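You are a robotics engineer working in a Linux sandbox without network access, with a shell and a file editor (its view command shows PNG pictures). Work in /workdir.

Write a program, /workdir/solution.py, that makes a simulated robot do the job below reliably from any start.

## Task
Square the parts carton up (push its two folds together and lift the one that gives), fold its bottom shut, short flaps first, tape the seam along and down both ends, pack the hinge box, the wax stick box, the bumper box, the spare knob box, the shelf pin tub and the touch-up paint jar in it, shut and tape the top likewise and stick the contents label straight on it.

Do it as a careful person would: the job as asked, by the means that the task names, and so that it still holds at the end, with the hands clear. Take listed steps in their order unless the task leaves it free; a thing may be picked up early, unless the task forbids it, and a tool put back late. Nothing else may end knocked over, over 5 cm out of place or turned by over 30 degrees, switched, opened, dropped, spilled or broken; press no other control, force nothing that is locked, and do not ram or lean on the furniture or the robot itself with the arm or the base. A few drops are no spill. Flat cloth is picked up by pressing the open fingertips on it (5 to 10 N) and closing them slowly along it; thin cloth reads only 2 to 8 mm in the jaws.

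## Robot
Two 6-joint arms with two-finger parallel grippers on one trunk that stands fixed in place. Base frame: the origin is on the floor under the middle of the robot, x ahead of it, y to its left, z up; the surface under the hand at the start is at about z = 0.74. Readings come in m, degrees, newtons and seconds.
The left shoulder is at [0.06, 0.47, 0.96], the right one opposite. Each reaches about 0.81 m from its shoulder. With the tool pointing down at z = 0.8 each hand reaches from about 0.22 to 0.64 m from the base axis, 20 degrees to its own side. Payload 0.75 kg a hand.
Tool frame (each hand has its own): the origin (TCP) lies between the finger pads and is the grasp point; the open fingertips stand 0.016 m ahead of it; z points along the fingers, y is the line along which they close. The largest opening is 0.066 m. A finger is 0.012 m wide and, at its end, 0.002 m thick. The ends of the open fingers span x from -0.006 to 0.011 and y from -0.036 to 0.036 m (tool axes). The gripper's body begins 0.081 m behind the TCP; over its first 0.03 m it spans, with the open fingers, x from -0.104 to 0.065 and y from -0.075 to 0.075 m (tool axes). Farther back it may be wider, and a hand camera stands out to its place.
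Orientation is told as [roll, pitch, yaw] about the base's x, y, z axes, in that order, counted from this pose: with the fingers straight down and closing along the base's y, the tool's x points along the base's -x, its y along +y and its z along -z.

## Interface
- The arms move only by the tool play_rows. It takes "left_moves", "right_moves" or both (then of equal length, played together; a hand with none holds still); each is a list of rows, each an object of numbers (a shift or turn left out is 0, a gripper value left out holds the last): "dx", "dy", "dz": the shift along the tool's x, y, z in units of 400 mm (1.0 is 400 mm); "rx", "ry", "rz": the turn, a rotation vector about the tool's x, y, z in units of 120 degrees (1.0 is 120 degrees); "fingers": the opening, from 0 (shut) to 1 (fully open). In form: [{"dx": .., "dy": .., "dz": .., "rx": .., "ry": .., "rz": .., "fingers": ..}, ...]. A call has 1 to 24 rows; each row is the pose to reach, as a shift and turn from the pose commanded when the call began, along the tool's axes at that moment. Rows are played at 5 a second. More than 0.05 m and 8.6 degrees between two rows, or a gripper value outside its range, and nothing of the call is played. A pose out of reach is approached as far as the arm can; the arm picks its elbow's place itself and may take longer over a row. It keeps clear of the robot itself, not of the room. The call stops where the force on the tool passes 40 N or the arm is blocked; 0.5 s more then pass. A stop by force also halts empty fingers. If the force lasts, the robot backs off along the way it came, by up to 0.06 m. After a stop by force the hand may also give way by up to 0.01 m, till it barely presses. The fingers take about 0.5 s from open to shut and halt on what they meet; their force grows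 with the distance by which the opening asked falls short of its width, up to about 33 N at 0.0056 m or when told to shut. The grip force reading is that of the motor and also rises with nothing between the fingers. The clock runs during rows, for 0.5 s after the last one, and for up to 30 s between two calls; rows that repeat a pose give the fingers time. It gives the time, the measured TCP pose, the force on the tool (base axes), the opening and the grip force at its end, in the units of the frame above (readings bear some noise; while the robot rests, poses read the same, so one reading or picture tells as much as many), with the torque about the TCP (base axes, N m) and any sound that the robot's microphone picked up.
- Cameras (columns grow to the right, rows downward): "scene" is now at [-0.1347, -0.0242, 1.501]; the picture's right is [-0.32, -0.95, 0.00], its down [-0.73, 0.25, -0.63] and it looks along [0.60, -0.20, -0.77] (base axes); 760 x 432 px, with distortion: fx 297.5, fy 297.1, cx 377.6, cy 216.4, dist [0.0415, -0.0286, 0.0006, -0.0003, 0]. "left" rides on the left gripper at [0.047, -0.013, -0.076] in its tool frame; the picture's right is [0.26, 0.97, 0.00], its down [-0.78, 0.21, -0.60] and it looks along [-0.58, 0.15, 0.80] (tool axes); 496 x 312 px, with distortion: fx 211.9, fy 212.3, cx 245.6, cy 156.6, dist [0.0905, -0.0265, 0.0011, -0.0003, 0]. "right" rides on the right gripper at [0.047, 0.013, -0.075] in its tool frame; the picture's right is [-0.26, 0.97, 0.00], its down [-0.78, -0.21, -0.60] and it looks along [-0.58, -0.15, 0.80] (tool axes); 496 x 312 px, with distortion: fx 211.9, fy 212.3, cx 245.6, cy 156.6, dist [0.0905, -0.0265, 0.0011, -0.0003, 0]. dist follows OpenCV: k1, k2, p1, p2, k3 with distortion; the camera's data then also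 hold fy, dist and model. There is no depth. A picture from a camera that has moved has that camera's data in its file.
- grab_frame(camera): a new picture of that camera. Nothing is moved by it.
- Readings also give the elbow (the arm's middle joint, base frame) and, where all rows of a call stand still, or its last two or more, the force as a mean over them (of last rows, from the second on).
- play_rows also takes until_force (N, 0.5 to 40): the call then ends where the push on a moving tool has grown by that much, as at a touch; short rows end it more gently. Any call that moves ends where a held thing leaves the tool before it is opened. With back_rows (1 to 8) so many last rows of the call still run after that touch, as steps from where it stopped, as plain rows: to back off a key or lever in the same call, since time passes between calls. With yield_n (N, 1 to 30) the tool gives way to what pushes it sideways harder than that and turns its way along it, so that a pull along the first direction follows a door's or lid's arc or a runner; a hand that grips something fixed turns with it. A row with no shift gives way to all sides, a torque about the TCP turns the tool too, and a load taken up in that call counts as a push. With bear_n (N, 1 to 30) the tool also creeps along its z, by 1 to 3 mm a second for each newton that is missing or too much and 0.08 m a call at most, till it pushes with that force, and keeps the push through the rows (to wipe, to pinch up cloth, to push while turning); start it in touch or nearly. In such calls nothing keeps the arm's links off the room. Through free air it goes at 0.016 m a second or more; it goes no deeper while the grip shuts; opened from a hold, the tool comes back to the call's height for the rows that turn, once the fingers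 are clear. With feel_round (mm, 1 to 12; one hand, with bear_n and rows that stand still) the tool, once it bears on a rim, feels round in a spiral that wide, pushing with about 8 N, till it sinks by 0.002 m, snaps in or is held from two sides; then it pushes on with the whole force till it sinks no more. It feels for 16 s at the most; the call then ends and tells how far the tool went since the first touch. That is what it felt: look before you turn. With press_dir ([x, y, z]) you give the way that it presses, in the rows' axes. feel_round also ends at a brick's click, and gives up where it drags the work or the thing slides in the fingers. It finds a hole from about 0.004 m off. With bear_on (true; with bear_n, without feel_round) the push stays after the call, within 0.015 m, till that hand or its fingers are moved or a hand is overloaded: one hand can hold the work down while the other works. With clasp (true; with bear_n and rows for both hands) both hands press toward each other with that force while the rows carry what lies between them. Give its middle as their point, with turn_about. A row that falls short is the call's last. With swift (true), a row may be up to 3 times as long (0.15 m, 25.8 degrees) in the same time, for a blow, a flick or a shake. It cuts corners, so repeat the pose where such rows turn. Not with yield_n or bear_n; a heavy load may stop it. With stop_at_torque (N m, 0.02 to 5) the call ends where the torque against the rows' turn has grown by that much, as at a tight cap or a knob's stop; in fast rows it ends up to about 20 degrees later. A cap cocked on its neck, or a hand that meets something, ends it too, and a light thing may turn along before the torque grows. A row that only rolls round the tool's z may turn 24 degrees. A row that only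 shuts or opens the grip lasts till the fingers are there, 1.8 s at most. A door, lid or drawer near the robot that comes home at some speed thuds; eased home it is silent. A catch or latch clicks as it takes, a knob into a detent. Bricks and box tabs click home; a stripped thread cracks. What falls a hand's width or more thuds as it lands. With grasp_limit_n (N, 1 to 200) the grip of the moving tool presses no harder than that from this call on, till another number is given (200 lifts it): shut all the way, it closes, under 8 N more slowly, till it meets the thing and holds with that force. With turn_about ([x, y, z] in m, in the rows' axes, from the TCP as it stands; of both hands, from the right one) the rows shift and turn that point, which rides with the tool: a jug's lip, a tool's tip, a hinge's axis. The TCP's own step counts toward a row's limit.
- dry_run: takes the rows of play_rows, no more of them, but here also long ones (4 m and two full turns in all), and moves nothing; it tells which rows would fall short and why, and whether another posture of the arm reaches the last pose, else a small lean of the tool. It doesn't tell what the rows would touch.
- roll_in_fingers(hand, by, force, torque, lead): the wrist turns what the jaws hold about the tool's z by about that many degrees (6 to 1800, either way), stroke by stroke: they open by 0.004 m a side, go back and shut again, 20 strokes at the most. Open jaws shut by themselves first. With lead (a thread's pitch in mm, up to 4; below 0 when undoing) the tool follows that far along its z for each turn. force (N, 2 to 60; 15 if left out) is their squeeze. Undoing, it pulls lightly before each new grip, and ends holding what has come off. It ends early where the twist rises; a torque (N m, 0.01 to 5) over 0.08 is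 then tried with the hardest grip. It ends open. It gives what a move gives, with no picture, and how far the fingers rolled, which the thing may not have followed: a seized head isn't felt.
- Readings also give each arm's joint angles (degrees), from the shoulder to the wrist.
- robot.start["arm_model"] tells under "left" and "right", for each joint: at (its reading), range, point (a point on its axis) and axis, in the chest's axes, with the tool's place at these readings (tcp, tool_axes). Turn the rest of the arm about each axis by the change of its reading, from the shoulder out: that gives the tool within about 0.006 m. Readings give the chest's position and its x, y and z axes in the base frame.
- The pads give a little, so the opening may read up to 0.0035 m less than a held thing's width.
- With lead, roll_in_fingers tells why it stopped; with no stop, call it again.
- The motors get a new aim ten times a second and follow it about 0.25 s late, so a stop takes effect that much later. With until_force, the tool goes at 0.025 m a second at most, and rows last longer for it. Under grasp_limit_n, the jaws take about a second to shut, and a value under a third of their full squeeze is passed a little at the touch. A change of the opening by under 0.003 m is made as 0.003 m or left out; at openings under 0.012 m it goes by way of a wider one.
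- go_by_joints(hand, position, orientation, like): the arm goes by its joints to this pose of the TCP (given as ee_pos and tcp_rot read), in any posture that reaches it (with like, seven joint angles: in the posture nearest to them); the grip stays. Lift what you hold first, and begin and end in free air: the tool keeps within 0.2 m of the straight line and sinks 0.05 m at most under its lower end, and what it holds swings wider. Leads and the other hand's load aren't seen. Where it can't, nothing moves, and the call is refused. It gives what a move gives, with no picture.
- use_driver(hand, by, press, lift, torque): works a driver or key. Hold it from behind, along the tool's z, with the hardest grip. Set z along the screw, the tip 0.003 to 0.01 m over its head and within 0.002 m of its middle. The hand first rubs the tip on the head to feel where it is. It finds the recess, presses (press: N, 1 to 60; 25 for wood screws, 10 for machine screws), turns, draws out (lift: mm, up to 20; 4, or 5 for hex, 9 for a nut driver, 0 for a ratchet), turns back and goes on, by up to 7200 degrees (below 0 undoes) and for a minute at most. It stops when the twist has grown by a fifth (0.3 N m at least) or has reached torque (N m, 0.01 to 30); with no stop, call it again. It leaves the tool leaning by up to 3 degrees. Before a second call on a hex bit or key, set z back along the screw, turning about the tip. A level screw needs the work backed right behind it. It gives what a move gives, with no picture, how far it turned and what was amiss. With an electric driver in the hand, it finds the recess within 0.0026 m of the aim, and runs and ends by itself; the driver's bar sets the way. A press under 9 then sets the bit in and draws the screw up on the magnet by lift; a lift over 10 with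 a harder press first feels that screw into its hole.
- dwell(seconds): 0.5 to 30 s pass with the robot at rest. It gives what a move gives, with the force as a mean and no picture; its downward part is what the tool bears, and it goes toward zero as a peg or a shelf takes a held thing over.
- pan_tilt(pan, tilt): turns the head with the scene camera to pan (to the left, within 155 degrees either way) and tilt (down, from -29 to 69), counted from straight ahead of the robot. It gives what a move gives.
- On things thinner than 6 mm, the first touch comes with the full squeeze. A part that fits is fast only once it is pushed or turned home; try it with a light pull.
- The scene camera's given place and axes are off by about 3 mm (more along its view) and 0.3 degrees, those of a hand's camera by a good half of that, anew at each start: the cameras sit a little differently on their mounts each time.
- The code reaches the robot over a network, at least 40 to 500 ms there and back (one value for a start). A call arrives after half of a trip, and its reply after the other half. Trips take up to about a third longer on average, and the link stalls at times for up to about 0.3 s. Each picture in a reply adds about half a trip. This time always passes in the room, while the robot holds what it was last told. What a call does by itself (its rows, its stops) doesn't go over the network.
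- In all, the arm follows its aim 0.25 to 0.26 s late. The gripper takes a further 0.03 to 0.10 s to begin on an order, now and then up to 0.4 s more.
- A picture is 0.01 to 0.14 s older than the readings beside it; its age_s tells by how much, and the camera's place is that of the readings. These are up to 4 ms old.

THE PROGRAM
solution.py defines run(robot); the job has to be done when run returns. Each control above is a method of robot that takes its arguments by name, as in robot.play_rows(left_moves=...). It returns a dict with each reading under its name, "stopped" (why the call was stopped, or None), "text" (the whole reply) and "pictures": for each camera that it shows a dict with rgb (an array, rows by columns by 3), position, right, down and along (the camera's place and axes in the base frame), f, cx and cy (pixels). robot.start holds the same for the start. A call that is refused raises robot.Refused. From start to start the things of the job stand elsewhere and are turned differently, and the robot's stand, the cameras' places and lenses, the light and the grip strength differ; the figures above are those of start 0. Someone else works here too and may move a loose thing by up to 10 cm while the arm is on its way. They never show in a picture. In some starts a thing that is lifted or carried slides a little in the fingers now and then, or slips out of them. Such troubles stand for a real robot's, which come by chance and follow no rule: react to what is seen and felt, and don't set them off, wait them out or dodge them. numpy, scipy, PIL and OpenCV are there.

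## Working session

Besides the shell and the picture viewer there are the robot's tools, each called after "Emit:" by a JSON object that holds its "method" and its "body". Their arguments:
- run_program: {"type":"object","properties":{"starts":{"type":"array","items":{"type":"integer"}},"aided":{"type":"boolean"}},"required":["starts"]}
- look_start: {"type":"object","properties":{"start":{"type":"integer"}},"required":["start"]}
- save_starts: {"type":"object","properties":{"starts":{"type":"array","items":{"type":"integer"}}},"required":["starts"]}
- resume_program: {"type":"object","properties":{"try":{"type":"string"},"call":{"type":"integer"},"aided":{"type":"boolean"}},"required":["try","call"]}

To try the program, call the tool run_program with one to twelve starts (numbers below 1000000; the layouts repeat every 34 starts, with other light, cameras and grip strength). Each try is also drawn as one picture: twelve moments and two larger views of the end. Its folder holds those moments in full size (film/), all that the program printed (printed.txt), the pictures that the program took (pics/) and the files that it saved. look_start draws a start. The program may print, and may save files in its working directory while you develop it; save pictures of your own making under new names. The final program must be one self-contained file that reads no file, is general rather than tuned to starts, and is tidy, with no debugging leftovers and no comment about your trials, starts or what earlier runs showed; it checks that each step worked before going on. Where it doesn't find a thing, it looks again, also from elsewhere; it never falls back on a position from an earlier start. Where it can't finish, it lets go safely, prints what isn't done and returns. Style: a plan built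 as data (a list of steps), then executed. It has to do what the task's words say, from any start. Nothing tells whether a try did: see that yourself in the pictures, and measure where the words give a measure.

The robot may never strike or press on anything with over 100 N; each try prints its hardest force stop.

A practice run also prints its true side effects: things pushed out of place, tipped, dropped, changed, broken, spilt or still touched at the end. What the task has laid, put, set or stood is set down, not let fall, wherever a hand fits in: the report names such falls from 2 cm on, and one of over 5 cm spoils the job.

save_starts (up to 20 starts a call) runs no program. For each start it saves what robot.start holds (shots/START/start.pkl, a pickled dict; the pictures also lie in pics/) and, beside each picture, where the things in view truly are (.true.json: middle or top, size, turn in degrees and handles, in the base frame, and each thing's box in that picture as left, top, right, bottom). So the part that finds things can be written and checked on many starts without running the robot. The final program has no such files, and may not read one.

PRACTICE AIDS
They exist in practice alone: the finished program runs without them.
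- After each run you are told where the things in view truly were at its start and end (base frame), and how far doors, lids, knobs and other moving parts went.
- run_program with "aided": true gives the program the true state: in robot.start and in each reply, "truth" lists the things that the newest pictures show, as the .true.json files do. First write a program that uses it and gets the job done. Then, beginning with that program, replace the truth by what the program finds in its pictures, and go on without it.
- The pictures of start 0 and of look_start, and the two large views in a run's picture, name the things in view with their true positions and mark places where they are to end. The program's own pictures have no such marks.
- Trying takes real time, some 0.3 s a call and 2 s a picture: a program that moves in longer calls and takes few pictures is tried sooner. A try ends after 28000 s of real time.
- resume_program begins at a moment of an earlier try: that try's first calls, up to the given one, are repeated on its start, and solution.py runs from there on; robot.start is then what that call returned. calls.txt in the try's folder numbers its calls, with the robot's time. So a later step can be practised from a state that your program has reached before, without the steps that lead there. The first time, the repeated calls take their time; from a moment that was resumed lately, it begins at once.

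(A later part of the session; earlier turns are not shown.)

```bash
cd /workdir && ls && wc -l src/*.py && cat hdr.py solution.py | head -60 && cat src/dev2.py
```

```text
ana1.py
ana2.py
ana3.py
ana4.py
cache
crop.py
ed.sh
hdr.py
lr.sh
mock.py
mont.py
pics
runs
sh.sh
shots
solution.py
src
start0
tools.py
   10 src/calib.py
  169 src/cam.py
   71 src/carton.py
  435 src/core.py
   68 src/dev.py
   54 src/dev2.py
  119 src/finding.py
  140 src/old_skills.py
  242 src/skills.py
   72 src/steps0.py
   51 src/steps1.py
  113 src/things.py
  161 src/vision.py
   73 src/ways.py
  218 src/world.py
 1996 total
for _f in ('core','world','cam','calib','vision','carton','things','finding','ways','skills','dev','dev2'): exec(compile(open(f'/workdir/src/{_f}.py').read(),_f,'exec'))
for _f in ('core','world','cam','calib','vision','carton','things','finding','ways','skills','dev','dev2'): exec(compile(open(f'/workdir/src/{_f}.py').read(),_f,'exec'))
def run(robot):
    g=job(robot)
    try:
        step(g,g.calibrate); step(g,g.survey); keep(g,'surveyed')
        for k in range(6): step(g,g.clear_one)
        g.rest(); v=g.scene(35); g.note_items(v,ITEMS); keep(g,'parked')
    finally: hush(g)
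_picture = Rig.picture
def _dev_picture(self, camera):
    v = _picture(self, camera)
    if self.reply['time_s'] >= 0:
        os.makedirs('views', exist_ok=True)
        B = [arm_balls(h, a.q, a.opening) for h, a in self.arm.items()]
        pickle.dump(dict(view=v.__dict__, balls=[np.concatenate(p) for p in zip(*B)], truth=dict(self.fresh), pose={h: a.pose for h, a in self.arm.items()}, camera=camera), open(f'views/{self.n:04d}{camera[0]}.pkl', 'wb'))
    return v
Rig.picture = _dev_picture
def check(g, name, thing, *scores):
    T = g.fresh; e = ''
    if isinstance(thing, Item) and name in T: t = T[name]; e = f"{((thing.foot - t['centre'])[:2] * 1000).round()} {0 if thing.round else wrap(thing.yaw - t['yaw'], 180):.0f}" + (f" TILT {t['tilt']}" if t['tilt'] > 5 else '')
    elif name == 'label' and 'contents label' in T: t = T['contents label']; e = f"{((thing.middle - t['centre'])[:2] * 1000).round()} {thing.yaw - t['yaw'] - 90:.0f}"
    elif name == 'tape gun' and 'red tape gun' in T: t = T['red tape gun']; e = f"{((thing.handle - t['handles'][0])[:2] * 1000).round()} {thing.yaw - t['yaw']:.0f}"
    elif name == 'flat carton':
        e = f'at {thing.middle[:2].round(3)} {thing.yaw:.1f}'
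        if 'left wall' in T: e += f" err {((thing.at(-.12) - T['left wall']['centre'])[:2] * 1000).round()}"
    print(f'#{g.n} see {name} {e}', np.round(scores, 2))
SKIP = ('robot', 'arm', 'reply', 'rng', 'fresh')
def keep(g, tag=''):
    if g.reply['time_s'] < 0: return
    st = dict(job={k: v for k, v in g.__dict__.items() if k not in SKIP}, arms={h: {k: v for k, v in a.__dict__.items() if k in ('sent', 'goal', 'trim', 'load', 'push', 'point', 'offset')} for h, a in g.arm.items()},
              reply={k: v for k, v in g.reply.items() if k != 'pictures'}, truth=dict(TRUTH))
    dump(st, f"/workdir/cache/k{start_id(None)}_{g.reply['time_s']:.1f}.pkl"); print('KEEP', tag, 'time', g.reply['time_s'], 'n', g.n)
    open('/workdir/cache/index.txt', 'a').write(f"{os.path.basename(os.getcwd())} start {start_id(None)} time {g.reply['time_s']:.1f} n {g.n} {tag}\n")
class _P(pickle.Pickler):
    def reducer_override(s, o):
        if type(o).__name__ in ('Item', 'Feeder', 'Gun', 'Flat', 'Carton', 'Clutter', 'Tube') and not isinstance(o, type): return dict, ({'__class': type(o).__name__, **o.__dict__},)
        return NotImplemented
def dump(o, f): _P(open(f, 'wb')).dump(o)
def revive(o):
    if isinstance(o, dict):
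        d = {k: revive(v) for k, v in o.items()}
        if '__class' in d: c = globals()[d.pop('__class')]; x = c.__new__(c); x.__dict__.update(d); return x
        return d
    return [revive(v) for v in o] if isinstance(o, list) else o
def job(robot):
    g = Job(robot); g.n = 0; g.fresh = {t['name'].replace('parts carton ', ''): t for t in robot.start.get('truth', [])}; TRUTH.update(g.fresh)
    t = getattr(robot, 'kept', robot.start['time_s'])
    if t > 0:
        fs = sorted((round(abs(float(f.split('_')[-1][:-4]) - t) * 2), -os.path.getmtime(f), f) for f in glob.glob(f"/workdir/cache/k{start_id(None)}_*.pkl"))
        assert fs and fs[0][0] <= 1, ('no kept state', t)
        st = revive(pickle.load(open(fs[0][2], 'rb'))); g.__dict__.update(st['job']); TRUTH.update({**st['truth'], **g.fresh}); MOUNT.update(g.fit['mount'])
        for h, a in g.arm.items(): a.__dict__.update(st['arms'][h])
    return g
def hush(g):
    g.call('pan_tilt', pan=150, tilt=-29); g.call('grab_frame', camera='scene'); g.head = None
def step(g, f, *a, tries=3):
    for k in range(tries):
        try: print(f'== {f.__name__} {a} t={g.reply["time_s"]:.0f}'); return f(*a)
        except Trouble as e:
            print('TROUBLE', repr(e))
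            if k == tries - 1: raise
            g.rest(); g.note_items(g.scene(10), [n for n in g.items if n not in g.packed])
```

```bash
cd /workdir && cat src/core.py
```

```text
from collections import namedtuple
from functools import lru_cache

import cv2
import numpy as np
from scipy import ndimage
from scipy.optimize import least_squares, minimize
from scipy.sparse.csgraph import dijkstra
from scipy.spatial.distance import cdist
from scipy.spatial.transform import Rotation

# ---------------------------------------------------------------- geometry

X, Y, Z = np.eye(3)
TABLE = 0.74
DOWN = np.diag([-1.0, 1.0, -1.0])
HANDS = ("left", "right")
OTHER = {"left": "right", "right": "left"}
FULL_OPENING = 0.066


class Trouble(Exception):
    """A step could not be done."""


class OutOfReach(Trouble):
    """The arm cannot take that pose."""


class Slipped(Trouble):
    """What the hand held has left it."""


def vec(*a):
    return np.array(a, float)


def unit(v):
    return np.asarray(v, float) / np.linalg.norm(v)


def rot(axis, degrees):
    return Rotation.from_rotvec(unit(axis) * np.radians(degrees)).as_matrix()


def turn_of(R):
    """Rotation vector of R, in degrees."""
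    return Rotation.from_matrix(R).as_rotvec(degrees=True)


def turned(vector):
    return Rotation.from_rotvec(vector, degrees=True).as_matrix()


def heading(degrees):
    return vec(np.cos(np.radians(degrees)), np.sin(np.radians(degrees)), 0)


def azimuth(v):
    return float(np.degrees(np.arctan2(v[1], v[0])))


def wrap(degrees, period=360.0):
    return (degrees + period / 2) % period - period / 2


def frame(z, y):
    """Tool axes with the fingers along z, closing along y."""
    z = unit(z)
    y = unit(y - np.dot(y, z) * z)
    return np.column_stack([np.cross(y, z), y, z])


def aim(az, down, roll=0.0):
    """Tool axes pointing toward azimuth az and down; at roll 0 the hand camera is underneath."""
    return rot(Z, az) @ rot(Y, 90 + down) @ rot(Z, roll)


def between(a, b, k):
    return a[0] + (b[0] - a[0]) * k, a[1] @ turned(turn_of(a[1].T @ b[1]) * k)


def steps_needed(a, b, step, turn):
    far = max(np.linalg.norm(b[0] - a[0]) / step, np.linalg.norm(turn_of(a[1].T @ b[1])) / turn)
    return max(1, int(np.ceil(far - 1e-6)))


# ---------------------------------------------------------------- arm kinematics

NOMINAL = {"left": (vec(0.06, 0.47, 0.96), np.eye(3)), "right": (vec(0.06, -0.47, 0.96), np.eye(3))}
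MOUNT = dict(NOMINAL)  # where the shoulders truly are; set by the calibration
ELBOW = vec(0.0595, 0.0, 0.3)
UPPER_ARM, ELBOW_LEAN = np.linalg.norm(ELBOW), np.arctan2(ELBOW[0], ELBOW[2])
FOREARM, WRIST_TO_TCP = 0.3, 0.1997
JOINT_RANGE = np.radians([[-175, 175], [-104, 70], [2, 178], [-175, 175], [-105, 126], [-175, 175]])
JOINT_SIGN = {"left": vec(-1, 1, 1, -1, 1, -1), "right": np.ones(6)}
JOINT_FRICTION = np.radians([0.17, 1.0, 0.5, 0.15, 0.23, 0.2])
JOINT_STIFFNESS = vec(170, 230, 200, 60, 110, 25)


def about_z(a):
    c, s = np.cos(a), np.sin(a)
    return np.array([[c, -s, 0], [s, c, 0], [0, 0, 1]])


def about_y(a):
    c, s = np.cos(a), np.sin(a)
    return np.array([[c, 0, s], [0, 1, 0], [-s, 0, c]])


def chain(hand, q, mounts=MOUNT):
    """Point and axis of each joint, and the tool pose."""
    shoulder, base = mounts[hand]
    R0 = base @ about_z(q[0])
    R1 = R0 @ about_y(q[1])
    R2 = R1 @ about_y(q[2])
    R3 = R2 @ about_z(q[3])
    R = R3 @ about_y(q[4]) @ about_z(q[5])
    elbow = shoulder + R1 @ ELBOW
    wrist = elbow + FOREARM * R2[:, 2]
    points = np.array([shoulder, shoulder, elbow, wrist, wrist, wrist])
    axes = np.array([base[:, 2], R0[:, 1], R0[:, 1], R2[:, 2], R3[:, 1], R[:, 2]])
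    return points, axes, (wrist + WRIST_TO_TCP * R[:, 2], R)


def fk(hand, q, mounts=MOUNT):
    return chain(hand, q, mounts)[2]


def ik(hand, p, R, near=None):
    """Joint angles for a tool pose, in the wrist posture nearest to `near`."""
    shoulder, base = MOUNT[hand]
    w = (p - WRIST_TO_TCP * R[:, 2] - shoulder) @ base
    cosine = (w @ w - UPPER_ARM ** 2 - FOREARM ** 2) / (2 * UPPER_ARM * FOREARM)
    if abs(cosine) > 1:
        raise OutOfReach(f"the {hand} arm does not reach {np.round(p, 3)}")
    bend = np.arccos(cosine)
    q0 = np.arctan2(w[1], w[0])
    q1 = (np.arctan2(np.hypot(w[0], w[1]), w[2]) - ELBOW_LEAN
          - np.arctan2(FOREARM * np.sin(bend), UPPER_ARM + FOREARM * cosine))
    q2 = bend + ELBOW_LEAN
    W = (base @ about_z(q0) @ about_y(q1 + q2)).T @ R
    q3, q4, q5 = np.arctan2(W[1, 2], W[0, 2]), np.arccos(np.clip(W[2, 2], -1, 1)), np.arctan2(W[2, 1], -W[2, 0])
    q = vec(q0, q1, q2, q3, q4, q5)
    if near is None:
        return q
    return min((q, other_wrist(q)), key=lambda s: np.abs(s - near).sum())


def other_wrist(q):
    """The second wrist posture that gives the same tool pose."""
    return vec(*q[:3], q[3] - np.copysign(np.pi, q[3]), -q[4], q[5] - np.copysign(np.pi, q[5]))


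def densify(poses, step=0.03, turn=6.5):
    out = [poses[0]]
    for a, b in zip(poses, poses[1:]):
        n = steps_needed(a, b, step, turn)
        out += [between(a, b, (i + 1) / n) for i in range(n)]
    return out


def joints_along(hand, poses, q):
    path = []
    for p, R in poses:
        before, q = q, ik(hand, p, R, near=q)
        if np.abs(q - before).max() > 0.9 or np.any(q < JOINT_RANGE[:, 0]) or np.any(q > JOINT_RANGE[:, 1]):
            raise OutOfReach(f"the {hand} arm's joints cannot follow to {np.round(p, 3)}")
        path.append(q)
    return path


def postures_for(hand, poses):
    """The joint paths that follow all the poses, as (margin, path), best first."""
    poses, found = densify([pose[:2] for pose in poses]), []
    first = ik(hand, *poses[0])
    for q in (first, other_wrist(first)):
        try:
            path = joints_along(hand, poses, q)
            found.append((min(map(joint_margin, path)), path))
        except OutOfReach:
            pass
    if not found:
        raise OutOfReach(f"the {hand} arm cannot follow the way from {np.round(poses[0][0], 3)}")
    return sorted(found, key=lambda f: -f[0])


def joint_margin(q):
    """Degrees left to the nearest joint limit, full stretch or straight wrist."""
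    left = min((q - JOINT_RANGE[:, 0]).min(), (JOINT_RANGE[:, 1] - q).min(), q[2] - ELBOW_LEAN - 0.12, abs(q[4]) - 0.1)
    return float(np.degrees(left))


def joint_torques(hand, q, force, at):
    points, axes, _ = chain(hand, q)
    return np.cross(axes, at - points) @ force


def sag(hand, q, load):
    """How far the soft joints give under the arm's own weight and a load (newtons, place in the tool frame)."""
    points, axes, (p, R) = chain(hand, q)
    own = (joint_torques(hand, q, -5.5 * Z, points[2]) * [0, 1, 0, 0, 0, 0]
           + joint_torques(hand, q, -6.9 * Z, (points[2] + points[3]) / 2) * [0, 1, 1, 0, 0, 0]
           + joint_torques(hand, q, -8.8 * Z, points[3] + 0.08 * R[:, 2]))
    give = np.radians(own * [0, 0.2, 0.17, 0, 0, 0] + [0, -0.72, -0.58, 0, 0, 0])
    return give + joint_torques(hand, q, -load[0] * Z, p + R @ load[1]) / JOINT_STIFFNESS


# ---------------------------------------------------------------- motion

NO_LOAD = (0.0, np.zeros(3))


def halted(reply):
    return bool(reply["stopped"]) or "now the measured one" in reply["text"]


class Arm:
    """One arm's state. Poses are true ones: the readings corrected by the calibrated joint offsets."""

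    def __init__(self, hand, reply):
        self.hand = hand
        self.offset = np.zeros(6)
        self.load = NO_LOAD
        self.point = np.zeros(3)
        self.read(reply)
        self.resync()

    def read(self, reply):
        hand = self.hand
        angles = np.radians(np.delete(reply[hand + "_joint angles"], 2))
        self.angles = angles * JOINT_SIGN[hand]
        self.reading = (np.array(reply[hand + "_ee_pos"], float),
                        Rotation.from_euler("xyz", reply[hand + "_tcp_rot"], degrees=True).as_matrix() @ DOWN)
        self.opening = reply[hand + "_opening"]
        self.force = np.array(reply[hand + "_contact_force"], float)

    def resync(self):
        """Take the measured pose as the commanded one, as the robot does after a stop."""
        self.sent = self.reading
        self.goal = self.q
        self.trim = np.zeros(6)
        self.push = np.zeros(3)

    @property
    def pose(self):
        (p0, R0), (p1, R1) = fk(self.hand, self.angles, NOMINAL), fk(self.hand, self.angles + self.offset)
        return self.reading[0] + p1 - p0, R1 @ R0.T @ self.reading[1]

    @property
    def q(self):
        rough = self.angles + self.offset
        try:
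            fine = ik(self.hand, *self.pose, near=rough)
        except OutOfReach:
            return rough
        return fine if np.abs(fine - rough).max() < 0.006 else rough

    @property
    def target(self):
        return fk(self.hand, self.goal)

    def command(self, q, lead, push):
        """The pose to send so that the soft joints come to q while the tool pushes; lead overcomes their friction."""
        c = q - self.offset - sag(self.hand, q, self.load) + self.trim + lead * JOINT_FRICTION
        p, R = fk(self.hand, q)
        c += joint_torques(self.hand, q, push, p + R @ self.point) / JOINT_STIFFNESS
        c[2] = max(c[2], ELBOW_LEAN + 0.08)
        return fk(self.hand, np.clip(c, JOINT_RANGE[:, 0] + 0.01, JOINT_RANGE[:, 1] - 0.01), NOMINAL)

    def commands(self, path, start, pushes):
        lead, out = np.zeros(6), []
        for before, q, push in zip([start] + path, path, pushes):
            lead = np.clip(lead + (q - before) / np.radians(0.12), -1, 1)
            out.append(self.command(q, lead, push))
        return out + [out[-1], self.command(path[-1], np.zeros(6), pushes[-1])]


class Rig:
    """Moves both arms and takes pictures."""

    def __init__(self, robot):
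        self.robot = robot
        self.arm = {hand: Arm(hand, robot.start) for hand in HANDS}
        self.reply = robot.start
        self.held = {hand: None for hand in HANDS}
        self.camera_fix = {name: np.zeros(6) for name in ("scene",) + HANDS}

    def call(self, name, **arguments):
        reply = getattr(self.robot, name)(**arguments)
        if "left_ee_pos" in reply:
            self.reply = reply
            for arm in self.arm.values():
                arm.read(reply)
        return reply

    def pose(self, hand):
        return self.arm[hand].pose

    def target(self, hand):
        return self.arm[hand].target

    def send(self, poses, fingers, **options):
        """Play commanded poses (hand: list); False if the robot stopped or fell short."""
        rows = {hand: [] for hand in poses}
        for k in range(len(next(iter(poses.values())))):
            last = {hand: rows[hand][-1] if k else self.arm[hand].sent for hand in poses}
            n = max(steps_needed(last[hand], poses[hand][k], 0.048, 8.3) for hand in poses)
            for hand in poses:
                rows[hand] += [between(last[hand], poses[hand][k], (i + 1) / n) for i in range(n)]
        for first in range(0, len(next(iter(rows.values()))), 24):
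            moves = {}
            for hand in rows:
                p0, R0 = self.arm[hand].sent
                moves[hand + "_moves"] = [
                    dict(zip(("dx", "dy", "dz", "rx", "ry", "rz"),
                             np.r_[R0.T @ (p - p0) / 0.4, turn_of(R0.T @ R) / 120].tolist()),
                         **({} if fingers.get(hand) is None else {"fingers": float(fingers[hand])}))
                    for p, R in rows[hand][first:first + 24]]
            reply = self.call("play_rows", **moves, **options)
            for hand in rows:
                if halted(reply):
                    self.arm[hand].resync()
                else:
                    self.arm[hand].sent = rows[hand][first:first + 24][-1]
            if halted(reply):
                self.check_grips()
                return False
            short = [hand for hand in rows if hand + " hand out of reach" in reply["text"]]
            for hand in short:
                self.arm[hand].resync()
                self.by_joints(hand, self.arm[hand].goal)
            if short:
                return False
        return True

    def follow(self, paths, fingers=None, start=None, pushes=None, **options):
        """Follow joint paths (hand: list of joint vectors) of equal length."""
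        poses = {}
        for hand, path in paths.items():
            arm = self.arm[hand]
            push = pushes[hand] if pushes else [np.zeros(3)] * len(path)
            poses[hand] = arm.commands(path, (start or {}).get(hand, arm.goal), push)
            arm.goal, arm.push = path[-1], push[-1]
        return self.send(poses, fingers or {}, **options)

    def trace(self, ways, step=0.03, turn=6.5, fingers=None, **options):
        """Move straight through waypoints, both hands in step. A waypoint is a pose, with or without a force to exert."""
        dense, pushes = {hand: [] for hand in ways}, {hand: [] for hand in ways}
        last = {hand: (*self.target(hand), self.arm[hand].push) for hand in ways}
        for k in range(len(next(iter(ways.values())))):
            new = {hand: (*ways[hand][k], np.zeros(3))[:3] for hand in ways}
            n = max(max(steps_needed(last[hand], new[hand], step, turn), int(np.linalg.norm(new[hand][2] - last[hand][2]) / 5))
                    for hand in ways)
            for hand in ways:
                dense[hand] += [between(last[hand], new[hand], (i + 1) / n) for i in range(n)]
                pushes[hand] += list(np.linspace(last[hand][2], new[hand][2], n + 1)[1:])
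            last = new
        paths = {hand: joints_along(hand, dense[hand], self.arm[hand].goal) for hand in ways}
        return self.follow(paths, fingers, pushes=pushes, **options)

    def go(self, hand, p=None, R=None, fingers=None, **options):
        now = self.target(hand)
        pose = (now[0] if p is None else np.asarray(p, float), now[1] if R is None else R)
        return self.trace({hand: [pose]}, fingers={hand: fingers}, **options)

    def shift(self, hand, by, **options):
        return self.go(hand, self.target(hand)[0] + by, **options)

    def swing_path(self, hand, q, least=1):
        q0 = self.arm[hand].goal
        n = max(least, int(np.degrees(np.abs(q - q0).max()) / 9) + 1)
        while True:
            path = [q0 + (q - q0) * k / n for k in range(n + 1)]
            poses = [fk(hand, s) for s in path]
            if all(steps_needed(a, b, 0.036, 7.0) == 1 for a, b in zip(poses, poses[1:])):
                return path[1:]
            n += 1 + n // 8

    def swing(self, poses, fingers=None, **options):
        """Move by the joints to poses (hand: pose)."""
        goals = {hand: ik(hand, *pose) for hand, pose in poses.items()}
        n = max(len(self.swing_path(hand, q)) for hand, q in goals.items())
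        paths = {hand: self.swing_path(hand, q, n) for hand, q in goals.items()}
        n = max(map(len, paths.values()))
        return self.follow({hand: path + path[-1:] * (n - len(path)) for hand, path in paths.items()}, fingers, **options)

    def by_joints(self, hand, q):
        """Go straight by the joints, also through a straight wrist; None if the robot refuses."""
        arm = self.arm[hand]
        p, R = arm.command(q, np.zeros(6), np.zeros(3))
        like = np.insert(np.degrees(q - arm.offset) * JOINT_SIGN[hand], 2, 0.0)
        try:
            reply = self.call("go_by_joints", hand=hand, position=p.tolist(), like=like.tolist(),
                              orientation=Rotation.from_matrix(R @ DOWN.T).as_euler("xyz", degrees=True).tolist())
        except self.robot.Refused:
            return None
        arm.sent, arm.goal = (p, R), q
        if halted(reply):
            arm.resync()
            self.check_grips()
        return not halted(reply)

    def check_grips(self):
        for hand in HANDS:
            if self.held[hand] is not None and f"({hand} hand): the held thing left" in self.reply["text"]:
                self.let_go(hand)
                raise Slipped(f"something slipped out of the {hand} hand")

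    def let_go(self, hand):
        self.held[hand], self.arm[hand].load, self.arm[hand].point = None, NO_LOAD, np.zeros(3)

    def settle(self, hand, within=0.002, tries=3):
        """In free air: work off what is left between the target and the measured pose."""
        arm = self.arm[hand]
        for attempt in range(tries):
            (p, R), (p1, R1) = arm.pose, arm.target
            if np.linalg.norm(p1 - p) < within and np.linalg.norm(turn_of(R1 @ R.T)) < 0.7:
                break
            q = arm.q
            arm.trim = np.clip(arm.trim + (0.8 if attempt else 0.6) * (arm.goal - q), -0.05, 0.05)
            if not self.follow({hand: [arm.goal]}, start={hand: q}):
                break

    def grip(self, hand, opening, rows=4, **options):
        """Set the fingers (0 shut, 1 open) and return their opening in metres."""
        self.send({hand: [self.arm[hand].sent] * rows}, {hand: min(opening, 1.0)}, **options)
        return self.arm[hand].opening

    def picture(self, camera):
        view = View(self.call("grab_frame", camera=camera)["pictures"][camera])
        if camera in HANDS:
            view.carry(self.arm[camera].reading, self.pose(camera))
        view.p, view.R = view.adjusted(self.camera_fix[camera])
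        return view
```

```bash
cd /workdir && cat src/world.py src/skills.py
```

```text
# ---------------------------------------------------------------- what the arms must keep clear of

def block(centre, size, R=np.eye(3)):
    return np.asarray(centre, float), R, np.asarray(size, float) / 2


def stacked(blocks):
    return tuple(np.array(part) for part in zip(*blocks))


def distances(points, stack):
    """Distance from each point to the nearest of the stacked blocks."""
    centre, R, half = stack
    beyond = np.abs((points[None] - centre[:, None]) @ R) - half[:, None]
    return (np.sqrt((np.maximum(beyond, 0) ** 2).sum(2)) + np.minimum(beyond.max(2), 0)).min(0)


def gap_to(balls, stack):
    return float((distances(balls[0], stack) - balls[1]).min())


FINGER_BALLS = 16


@lru_cache(256)
def gripper_balls(hand, opening):
    """The gripper as balls (x, y, z, radius) in the tool frame, the fingers' first."""
    finger = [(0.002, 0.0, 0.011, 0.004), (0.002, 0.0, 0.0, 0.006), (0.001, 0.002, -0.015, 0.008), (0.0, 0.004, -0.032, 0.011),
              (-0.006, 0.008, -0.05, 0.013), (0.006, 0.008, -0.05, 0.013), (-0.012, 0.01, -0.068, 0.014), (0.012, 0.01, -0.068, 0.014)]
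    balls = [(x, side * (opening / 2 + y), z, r) for x, y, z, r in finger for side in (1, -1)]
    balls += [(x, y, z, 0.008) for x in (-0.025, 0.0, 0.025) for y in np.linspace(-0.067, 0.067, 8) for z in (-0.089, -0.105)]
    balls += [(0.047, -0.013 if hand == "left" else 0.013, -0.088, 0.018), (-0.08, 0.0, -0.105, 0.027), (-0.05, 0.0, -0.13, 0.018),
              (0.0, 0.0, -0.135, 0.036), (0.0, 0.0, -0.17, 0.036)]
    return np.array(balls)


def arm_balls(hand, q, opening, held=None, mounts=MOUNT):
    """Centres and radii of balls that fill the arm and what it holds (balls in the tool frame)."""
    points, _, (p, R) = chain(hand, q, mounts)
    tool = gripper_balls(hand, round(opening, 3))
    if held is not None:
        tool = np.vstack([tool, held])
    fore = points[3] + np.linspace(0, 1, 8)[:, None] * (points[2] - points[3])
    upper = points[2] + np.linspace(0.2, 0.8, 4)[:, None] * (points[1] - points[2])
    return (np.vstack([p + tool[:, :3] @ R.T, fore, upper]),
            np.r_[tool[:, 3], 0.036, 0.036, 0.036, 0.034, 0.034, 0.04, 0.05, 0.055, [0.045] * 4])


def gap_between(a, b):
    return float((cdist(a[0], b[0]) - a[1][:, None] - b[1]).min())


CAMERA_PLACE = {"left": vec(0.047, -0.013, -0.076), "right": vec(0.047, 0.013, -0.076)}
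CAMERA_AXIS = {"left": vec(-0.5, 0.14, 0.85), "right": vec(-0.5, -0.14, 0.85)}
ROBOT_BLOCKS = [block((-0.12, 0, 0.72), (0.6, 1.2, 0.2)), block((-0.17, 0, 1.25), (0.14, 0.14, 0.9)),
                block((0.04, 0.47, 0.85), (0.2, 0.18, 0.1)), block((0.04, -0.47, 0.85), (0.2, 0.18, 0.1))]


ROBOT_STACK = stacked(ROBOT_BLOCKS)


def shortest_way(nodes, free):
    """The cheapest chain of joint vectors from nodes[0] to nodes[1] such that free(a, b) holds for each leg, or None."""
    nodes = np.array(nodes)
    weighted = nodes * [1.6, 1.8, 1.3, 0.6, 0.7, 0.4]
    cost = cdist(weighted, weighted) + 0.12 + 0.8 * (np.outer(nodes[:, 4], nodes[:, 4]) < 0)
    checked = set()
    for _ in range(600):
        length, before = dijkstra(cost, indices=1, return_predecessors=True)
        if np.isinf(length[0]):
            break
        way = [0]
        while way[-1] != 1:
            way.append(before[way[-1]])
        for a, b in zip(way, way[1:]):
            if (a, b) not in checked and not free(nodes[a], nodes[b]):
                cost[a, b] = cost[b, a] = np.inf
                break
            checked.add((a, b))
        else:
            return list(nodes[way])
    return None


def way_points(hand, start, goal, rng, count):
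    """Postures worth passing: above and behind both ends, and others raised between them."""
    found = []
    for q in (start, goal):
        p, R = fk(hand, q)
        for shift in (0.05 * Z, 0.11 * Z, 0.2 * Z, -0.05 * R[:, 2], 0.06 * Z - 0.06 * R[:, 2], 0.13 * Z - 0.1 * R[:, 2]):
            try:
                found.append(ik(hand, p + shift, R, near=q))
            except OutOfReach:
                pass
        found += [q + [0, -0.2, 0, 0, 0, 0], q + [0, -0.45, 0.2, 0, 0, 0]]
    found += [start + (goal - start) * k + [0, -up, up / 3, 0, 0, 0] for k in (0.3, 0.5, 0.7) for up in (0.2, 0.45)]
    found += [start + (goal - start) * rng.random() + rng.normal(0, 1, 6) * [0.3, 0.25, 0.3, 0.4, 0.4, 0.5] + [0, -0.25, 0, 0, 0, 0]
              for _ in range(count)]
    return [q for q in found if joint_margin(q) > 6]


class Planner(Rig):
    """A rig that knows what stands around it."""

    def __init__(self, robot):
        super().__init__(robot)
        self.things = {"robot": ROBOT_BLOCKS, "bench": [block((0.8, 0, TABLE - 0.05), (1.2, 3.0, 0.1))]}
        self.rng = np.random.default_rng(0)

    def balls(self, hand, q=None, opening=None, as_read=False):
        arm = self.arm[hand]
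        q, opening = arm.goal if q is None else q, arm.opening if opening is None else opening
        return arm_balls(hand, q - as_read * arm.offset, opening, self.held[hand], NOMINAL if as_read else MOUNT)

    def look(self, camera):
        view = self.picture(camera)
        balls = [arm_balls(hand, arm.q, arm.opening) for hand, arm in self.arm.items()]
        return Sight(view, [np.concatenate(parts) for parts in zip(*balls)])

    def blocks(self, skip=()):
        return [b for name, group in self.things.items() if name not in skip for b in group]

    def gauge(self, hand, opening=None, skip=(), other=True):
        """A function of the joint angles: the least distance from the arm to the things and to the other arm.

        The robot guards its own body by the joints' readings, so that is checked for the readings as well."""
        stack = stacked(self.blocks(skip))
        mate_true, mate_read = self.balls(OTHER[hand]), self.balls(OTHER[hand], as_read=True)

        def room(q):
            true, read = self.balls(hand, q, opening), self.balls(hand, q, opening, True)
            least = min(gap_to(true, stack), gap_to(read, ROBOT_STACK))
            least = min(least, (true[0][FINGER_BALLS:, 2] - true[1][FINGER_BALLS:]).min() - TABLE)
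            return min(least, gap_between(true, mate_true) - 0.005, gap_between(read, mate_read)) if other else least

        return room

    def rate(self, hand, way, fingers, skip=(), other=False):
        """How much room there is along a way, a degree to a joint's limit counting as 1.5 mm."""
        try:
            margin, path = postures_for(hand, way)[0]
        except OutOfReach:
            return -1.0
        room = self.gauge(hand, fingers * FULL_OPENING, skip, other)
        return min(0.0015 * margin, *map(room, path[::-2] + path[:1]))

    def transfer(self, hand, q, fingers=None):
        """Bring the arm to joint angles q through free air."""
        arm = self.arm[hand]
        if fingers is not None and fingers * FULL_OPENING < arm.opening - 0.003:
            self.grip(hand, fingers, 2)
        room = self.gauge(hand, arm.opening if fingers is None else fingers * FULL_OPENING)
        for count in (0, 30, 80, 80):
            ends = [(self.balls(hand, s)[0], min(room(s), 0.03) - 0.003) for s in (arm.goal, q)]

            def fits(s):
                centres = self.balls(hand, s)[0]
                return room(s) >= min([0.03] + [least + 0.15 * np.abs(centres - end).max() for end, least in ends])

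            def free(a, b):
                n = int(np.abs(self.balls(hand, a)[0] - self.balls(hand, b)[0]).max() / 0.015 + np.abs(a - b).max() / 0.2) + 2
                return all(fits(a + (b - a) * k / n) for k in sorted(range(1, n), key=lambda k: -(k & -k)))

            way = shortest_way([arm.goal, q] + list(filter(fits, way_points(hand, arm.goal, q, self.rng, count))), free)
            if way and all(self.leg(hand, b, fingers) for b in way[1:]):
                return
        raise Trouble(f"the {hand} arm finds no free way")

    def leg(self, hand, q, fingers):
        """Go straight by the joints; where the wrist is nearly straight, rows cannot tell the joints' way."""
        path = self.swing_path(hand, q)
        bent = [abs(s[4]) > 0.2 for s in [self.arm[hand].goal] + path]
        first = 0
        while first < len(path):
            last = first + 1
            if bent[first] and bent[last]:
                while last < len(path) and bent[last + 1]:
                    last += 1
                went = self.follow({hand: path[first:last]}, {hand: fingers})
            else:
                while last < len(path) and not bent[last] and (last < first + 6 or abs(path[last - 1][4]) < 0.12):
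                    last += 1
                went = self.by_joints(hand, path[last - 1])
                if went is None:
                    went = self.follow({hand: path[first:last]}, {hand: fingers})
            if not went or np.abs(self.arm[hand].q - self.arm[hand].goal).max() > 0.3:
                self.arm[hand].goal = self.arm[hand].q
                return False
            first = last
        if fingers is not None and abs(fingers * FULL_OPENING - self.arm[hand].opening) > 0.004:
            self.grip(hand, fingers, 2)
        return True

    def make_ready(self, hand, poses, fingers=None):
        """Go to the first of the poses, in the wrist posture that can follow them all."""
        now = self.arm[hand].goal
        _, path = max(postures_for(hand, poses), key=lambda f: min(f[0], 10) - np.abs(f[1][0] - now).sum())
        self.transfer(hand, path[0], fingers)

    def view_from(self, hand, eye, point):
        """Take a picture of a point with a hand's camera from about the place `eye`."""
        now, room, options = self.arm[hand].goal, self.gauge(hand, FULL_OPENING), []
        along = unit(point - eye)
        for spin in range(0, 360, 20):
            R = rot(along, spin) @ frame(along, np.cross(Z + 0.01 * X, along)) @ frame(CAMERA_AXIS[hand], Y).T
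            try:
                first = ik(hand, eye - R @ CAMERA_PLACE[hand], R)
            except OutOfReach:
                continue
            options += [(np.abs(q - now).sum(), q) for q in (first, other_wrist(first))
                        if joint_margin(q) > 8 and room(q) > 0.025]
        if not options:
            raise OutOfReach(f"the {hand} camera cannot look from {np.round(eye, 2)}")
        self.transfer(hand, min(options, key=lambda option: option[0])[1], 1)
        self.call("dwell", seconds=0.5)
        return self.look(hand)


# ---------------------------------------------------------------- getting one's bearings

class Surveyor(Planner):
    def __init__(self, robot):
        super().__init__(robot)
        self.head, self.items, self.packed = None, {}, []

    def scene(self, pan=-10, tilt=52):
        if self.head != (pan, tilt):
            self.call("pan_tilt", pan=pan, tilt=tilt)
            self.call("dwell", seconds=0.5)
            self.head = pan, tilt
        return self.look("scene")

    def rest(self, *hands):
        """Take the arms out of the head camera's view."""
        for hand in hands or HANDS:
            if np.linalg.norm(self.target(hand)[0] - REST[hand][0]) > 0.03:
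                self.transfer(hand, ik(hand, *REST[hand]))

    def calibrate(self):
        """Find the errors of the joints, mounts and cameras from views of the taped rectangle."""
        self.swing(REST, {L: 1, R: 1})
        shots = [("scene", self.scene(*head), None) for head in ((-50, 58), (15, 50), (-20, 52))]
        mark = find_mark(shots[-1][1])
        for hand in HANDS:
            for p, angles in CALIBRATION_POSES[hand]:
                self.swing({hand: (vec(*p), aim(*angles))})
                self.call("dwell", seconds=0.5)
                shots.append((hand, self.picture(hand), self.arm[hand].q))
            self.swing({hand: REST[hand]})
        fit, support = fit_calibration(shots, mark)
        print(support, fit["mark"])  # DEV
        if min(support[L], support[R]) < 3:
            raise Trouble("the hand cameras see too little of the marked work place")
        self.use_calibration(fit)

    def use_calibration(self, fit):
        self.fit = fit  # DEV
        MOUNT.update(fit["mount"])
        self.camera_fix, self.mark = fit["camera"], vec(*fit["mark"], TABLE)
        for hand, arm in self.arm.items():
            arm.goal, arm.offset = arm.goal + fit["offset"][hand], fit["offset"][hand]
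        self.things["back of the bench"] = [block(self.mark + vec(0.28, 0, 0.13), (0.2, 0.46, 0.26)),
                                            block(self.mark + vec(0.32, 1.0, 0.14), (0.2, 0.7, 0.28))]

    def survey(self):
        """Find all the things of the job, and the bare places on the bench."""
        self.rest()
        views = [self.scene(35), self.scene(10)]
        self.clutter = Clutter(views, self.mark[0] - 0.19)
        self.note_items(views[1], ITEMS)
        self.see_feeder()
        self.see_gun()
        self.see_flat()
        missing = [name for name in ITEMS if name not in self.items]
        if missing:
            raise Trouble(f"cannot find the {missing[0]}")

    def search(self, what, find, fit, pans):
        """Find a thing with the head camera, if need be from other directions and with the arms out of the way."""
        for pan in pans:
            view = self.scene(pan)
            thing, score = find(view)
            thing, share = fit(thing, [view])
            check(self, what, thing, score, share)  # DEV
            if score > 0.3 and share > 0.6:
                return thing
            self.rest()
        raise Trouble(f"cannot find the {what}")

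    def see_feeder(self):
        self.feeder = self.search("label", lambda view: find_label(view, (0.35, self.mark[1] + 0.17), (0.8, self.mark[1] + 0.65)),
                                  fit_label, (0, 10, -10))
        self.things.update(feeder=self.feeder.blocks(), label=self.feeder.label_blocks())

    def see_gun(self):
        self.gun = self.search("tape gun", lambda view: find_gun(view, (0.18, -1.05), (0.85, self.mark[1] - 0.1)), fit_gun, (-35, -45, -25))
        self.things["gun"] = self.gun.blocks()

    def see_flat(self):
        self.flat = self.search("flat carton", lambda view: find_flat(view, (0.12, -0.85), (0.8, 0.2)), fit_flat, (-20, -30, -10))
        self.things["carton"] = self.flat.blocks()
        return self.flat

    def note_item(self, item):
        self.items[item.name], self.things[item.name] = item, item.blocks()

    def note_items(self, view, names):
        """Note where the picture shows the items, unless that is where they are known to be."""
        for name in names:
            item, sure = find_item(name, view, (0.2, -0.4), (0.72, 0.8))
            check(self, name, item, sure)  # DEV
            if sure > 0.25 and (name not in self.items or np.linalg.norm(item.foot - self.items[name].foot) > 0.012):
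                self.note_item(item)


# ---------------------------------------------------------------- moving the items

class Handler(Surveyor):
    @staticmethod
    def pick_way(item, grip):
        p, axes = placed(grip, item.foot, rot(Z, item.yaw))
        return [(p - back * axes[:, 2], axes) for back in (0.08, 0.035, 0)] + [(p + 0.06 * Z, axes)]

    def rate_grip(self, hand, item, grip):
        return self.rate(hand, self.pick_way(item, grip), item.fingers(0.02), (item.name, "bench"))

    def ranked_grips(self, hand, item, grips):
        """(rating, the item as seen from the end that is gripped, grip), best first."""
        options = [(min(self.rate_grip(hand, held, grip), 0.014) - 0.004 * (1 + grip[1][2, 2]) - 0.02 * (1 - grip[1][1, 1])
                    - 0.00001 * abs(wrap(held.yaw)), held, grip) for held in item.symmetries() for grip in grips]
        return sorted(options, key=lambda option: -option[0])

    def pick(self, hand, name, choose):
        """Pick an item up; choose(item) gives the item as it is to be gripped, and the grip."""
        for _ in range(4):
            item, grip = choose(self.items[name])
            self.make_ready(hand, self.pick_way(item, grip), 1)
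            self.settle(hand)
            seen, sure = find_item(name, self.look(hand), item.foot - 0.13, item.foot + 0.13)
            check(self, name, seen, sure)  # DEV
            if sure < 0.25:
                raise Trouble(f"the {name} is not where it was")
            self.note_item(seen)
            seen.yaw = item.yaw + (0 if item.round else wrap(seen.yaw - item.yaw, 90 if name == KNOB else 180))
            if np.linalg.norm(seen.foot - item.foot) < 0.012 and abs(seen.yaw - item.yaw) < 12:
                break
        else:
            raise Trouble(f"the {name} does not keep its place")
        _, near, at, up = self.pick_way(seen, grip)
        slant = seen.size[1] * (1 / grip[1][1, 1] - 1) * 1.6
        self.go(hand, *near, fingers=seen.fingers(0.02 + slant))
        self.settle(hand)
        self.go(hand, *at, step=0.012)
        self.settle(hand, 0.003, 1)
        show(self, hand, 'pick')  # DEV
        width = self.grip(hand, 0)
        print('  width', width)  # DEV
        if not -0.006 < width - seen.size[1] < 0.006 + slant:
            self.grip(hand, 1)
            self.go(hand, *up)
            raise Trouble(f"the fingers missed the {name}")
        del self.things[name]
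        self.held[hand], self.arm[hand].load = seen.balls(grip), (0.6, np.zeros(3))
        self.go(hand, *up, step=0.02)
        self.check_holding(hand, seen.size[1])
        return grip

    def check_holding(self, hand, width):
        if self.arm[hand].opening < width - 0.01:
            self.let_go(hand)
            raise Slipped(f"something slipped out of the {hand} hand")

    def set_down(self, hand, item, grip):
        hover, near, at, up = self.pick_way(item, grip)
        self.make_ready(hand, [up, at, hover])
        self.go(hand, *raised(at, 0.015))
        self.settle(hand)
        self.check_holding(hand, item.size[1])
        self.go(hand, *raised(at, -0.002), step=0.008)
        self.let_go(hand)
        self.grip(hand, (self.arm[hand].opening + 0.014) / FULL_OPENING)
        self.trace({hand: [near, hover]})
        self.note_item(item)

    def can_be_packed(self, item):
        return self.ranked_grips(L, item, [packing_grip(item)])[0][0] > 0.006

    def free_spot(self, hand, item, grip, places, yaws, margin, suits):
        """The item at the first of the places where it can be set down, and which suits it."""
        stack = stacked(self.blocks((item.name, "bench")))
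        for place in places:
            for yaw in yaws:
                spot = Item(item.name, place, yaw, item.size)
                outline = np.vstack([spot.points(), place + np.outer((1, -1), heading(yaw + 90)) * (item.size[1] / 2 + 0.009)])
                if (self.clutter.room(outline) > margin and distances(outline, stack).min() > 0.025
                        and self.rate_grip(hand, spot, grip) > 0.008 and suits(spot)):
                    return spot
        return None

    def move_item(self, hand, name, grips, *where):
        """Bring an item to a free spot; the arguments after its grips are those of free_spot."""
        spots = []

        def choose(item):
            for rating, held, grip in self.ranked_grips(hand, item, grips(item))[:8]:
                spots.append(rating > 0.002 and self.free_spot(hand, held, grip, *where))
                if spots[-1]:
                    print('  grip', hand, round(rating, 4), round(held.yaw), turn_of(grip[1] @ DOWN).round(), spots[-1].foot, spots[-1].yaw)  # DEV
                    return held, grip
            raise OutOfReach(f"the {hand} hand finds no grip on the {name}")

        grip = self.pick(hand, name, choose)
        self.set_down(hand, spots[-1], grip)

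    def aside(self):
        """The items that stand out of the way of the work on the carton."""
        return [item for item in self.items.values() if item.foot[1] > 0.30]

    def leaves_all_in_reach(self, spot):
        known, self.things[spot.name] = self.things[spot.name], spot.blocks()
        near = [item for item in self.aside() if item.name != spot.name and np.linalg.norm(item.foot - spot.foot) < 0.17]
        good = all(map(self.can_be_packed, [spot] + near))
        self.things[spot.name] = known
        return good

    def bring_nearer(self, name):
        """Bring an item that the left hand cannot take well to the middle of the bench."""
        self.rest()
        self.clutter = Clutter([self.scene(35), self.scene(10)], self.mark[0] - 0.19)
        item = self.items[name]
        ways = [(R, square_grips, 0.004), (L, slanting_grips, 0), (R, slanting_grips, 0)]
        hand, grips, _ = max(ways, key=lambda way: self.ranked_grips(way[0], item, way[1](item))[0][0] + way[2])
        middle = vec(0.36, 0.02, TABLE) if hand == R else vec(0.42, 0.1, TABLE)
        places = sorted((middle + vec(x, y, 0) for x in np.arange(-0.08, 0.14, 0.02) for y in np.arange(-0.1, 0.16, 0.02)),
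                        key=lambda p: np.linalg.norm(p - middle))
        self.move_item(hand, name, grips, places, (0, 180, 40, -140, -45, 135, 90, -90), 0.012,
                       lambda spot: self.ranked_grips(L, spot, square_grips(spot))[0][0] > 0.01)
        if hand == R:
            self.rest(R)

    def set_aside(self, name):
        item = self.items[name]
        if self.ranked_grips(L, item, square_grips(item))[0][0] < 0.007:
            self.bring_nearer(name)
        places = [vec(x, y, TABLE) for x in np.arange(0.28, 0.54, 0.015) for y in np.arange(0.315, 0.72, 0.005)]
        places = sorted((p for p in places if self.clutter.room([p]) > 0.03), key=lambda p: 0.03 * p[1] + 0.01 * p[0] - self.clutter.room([p]))
        self.move_item(L, name, square_grips, places, (0, 180), 0.003, self.leaves_all_in_reach)

    def clear_one(self):
        """Set aside the nearest item that is in the way of the work on the carton."""
        waiting = [item for item in self.items.values() if item not in self.aside()]
        if waiting:
            self.set_aside(min(waiting, key=lambda item: np.linalg.norm(item.foot - MOUNT[L][0])).name)
            self.note_items(self.scene(10), [item.name for item in self.items.values() if item not in self.aside()])


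class Job(Handler):
    pass
```

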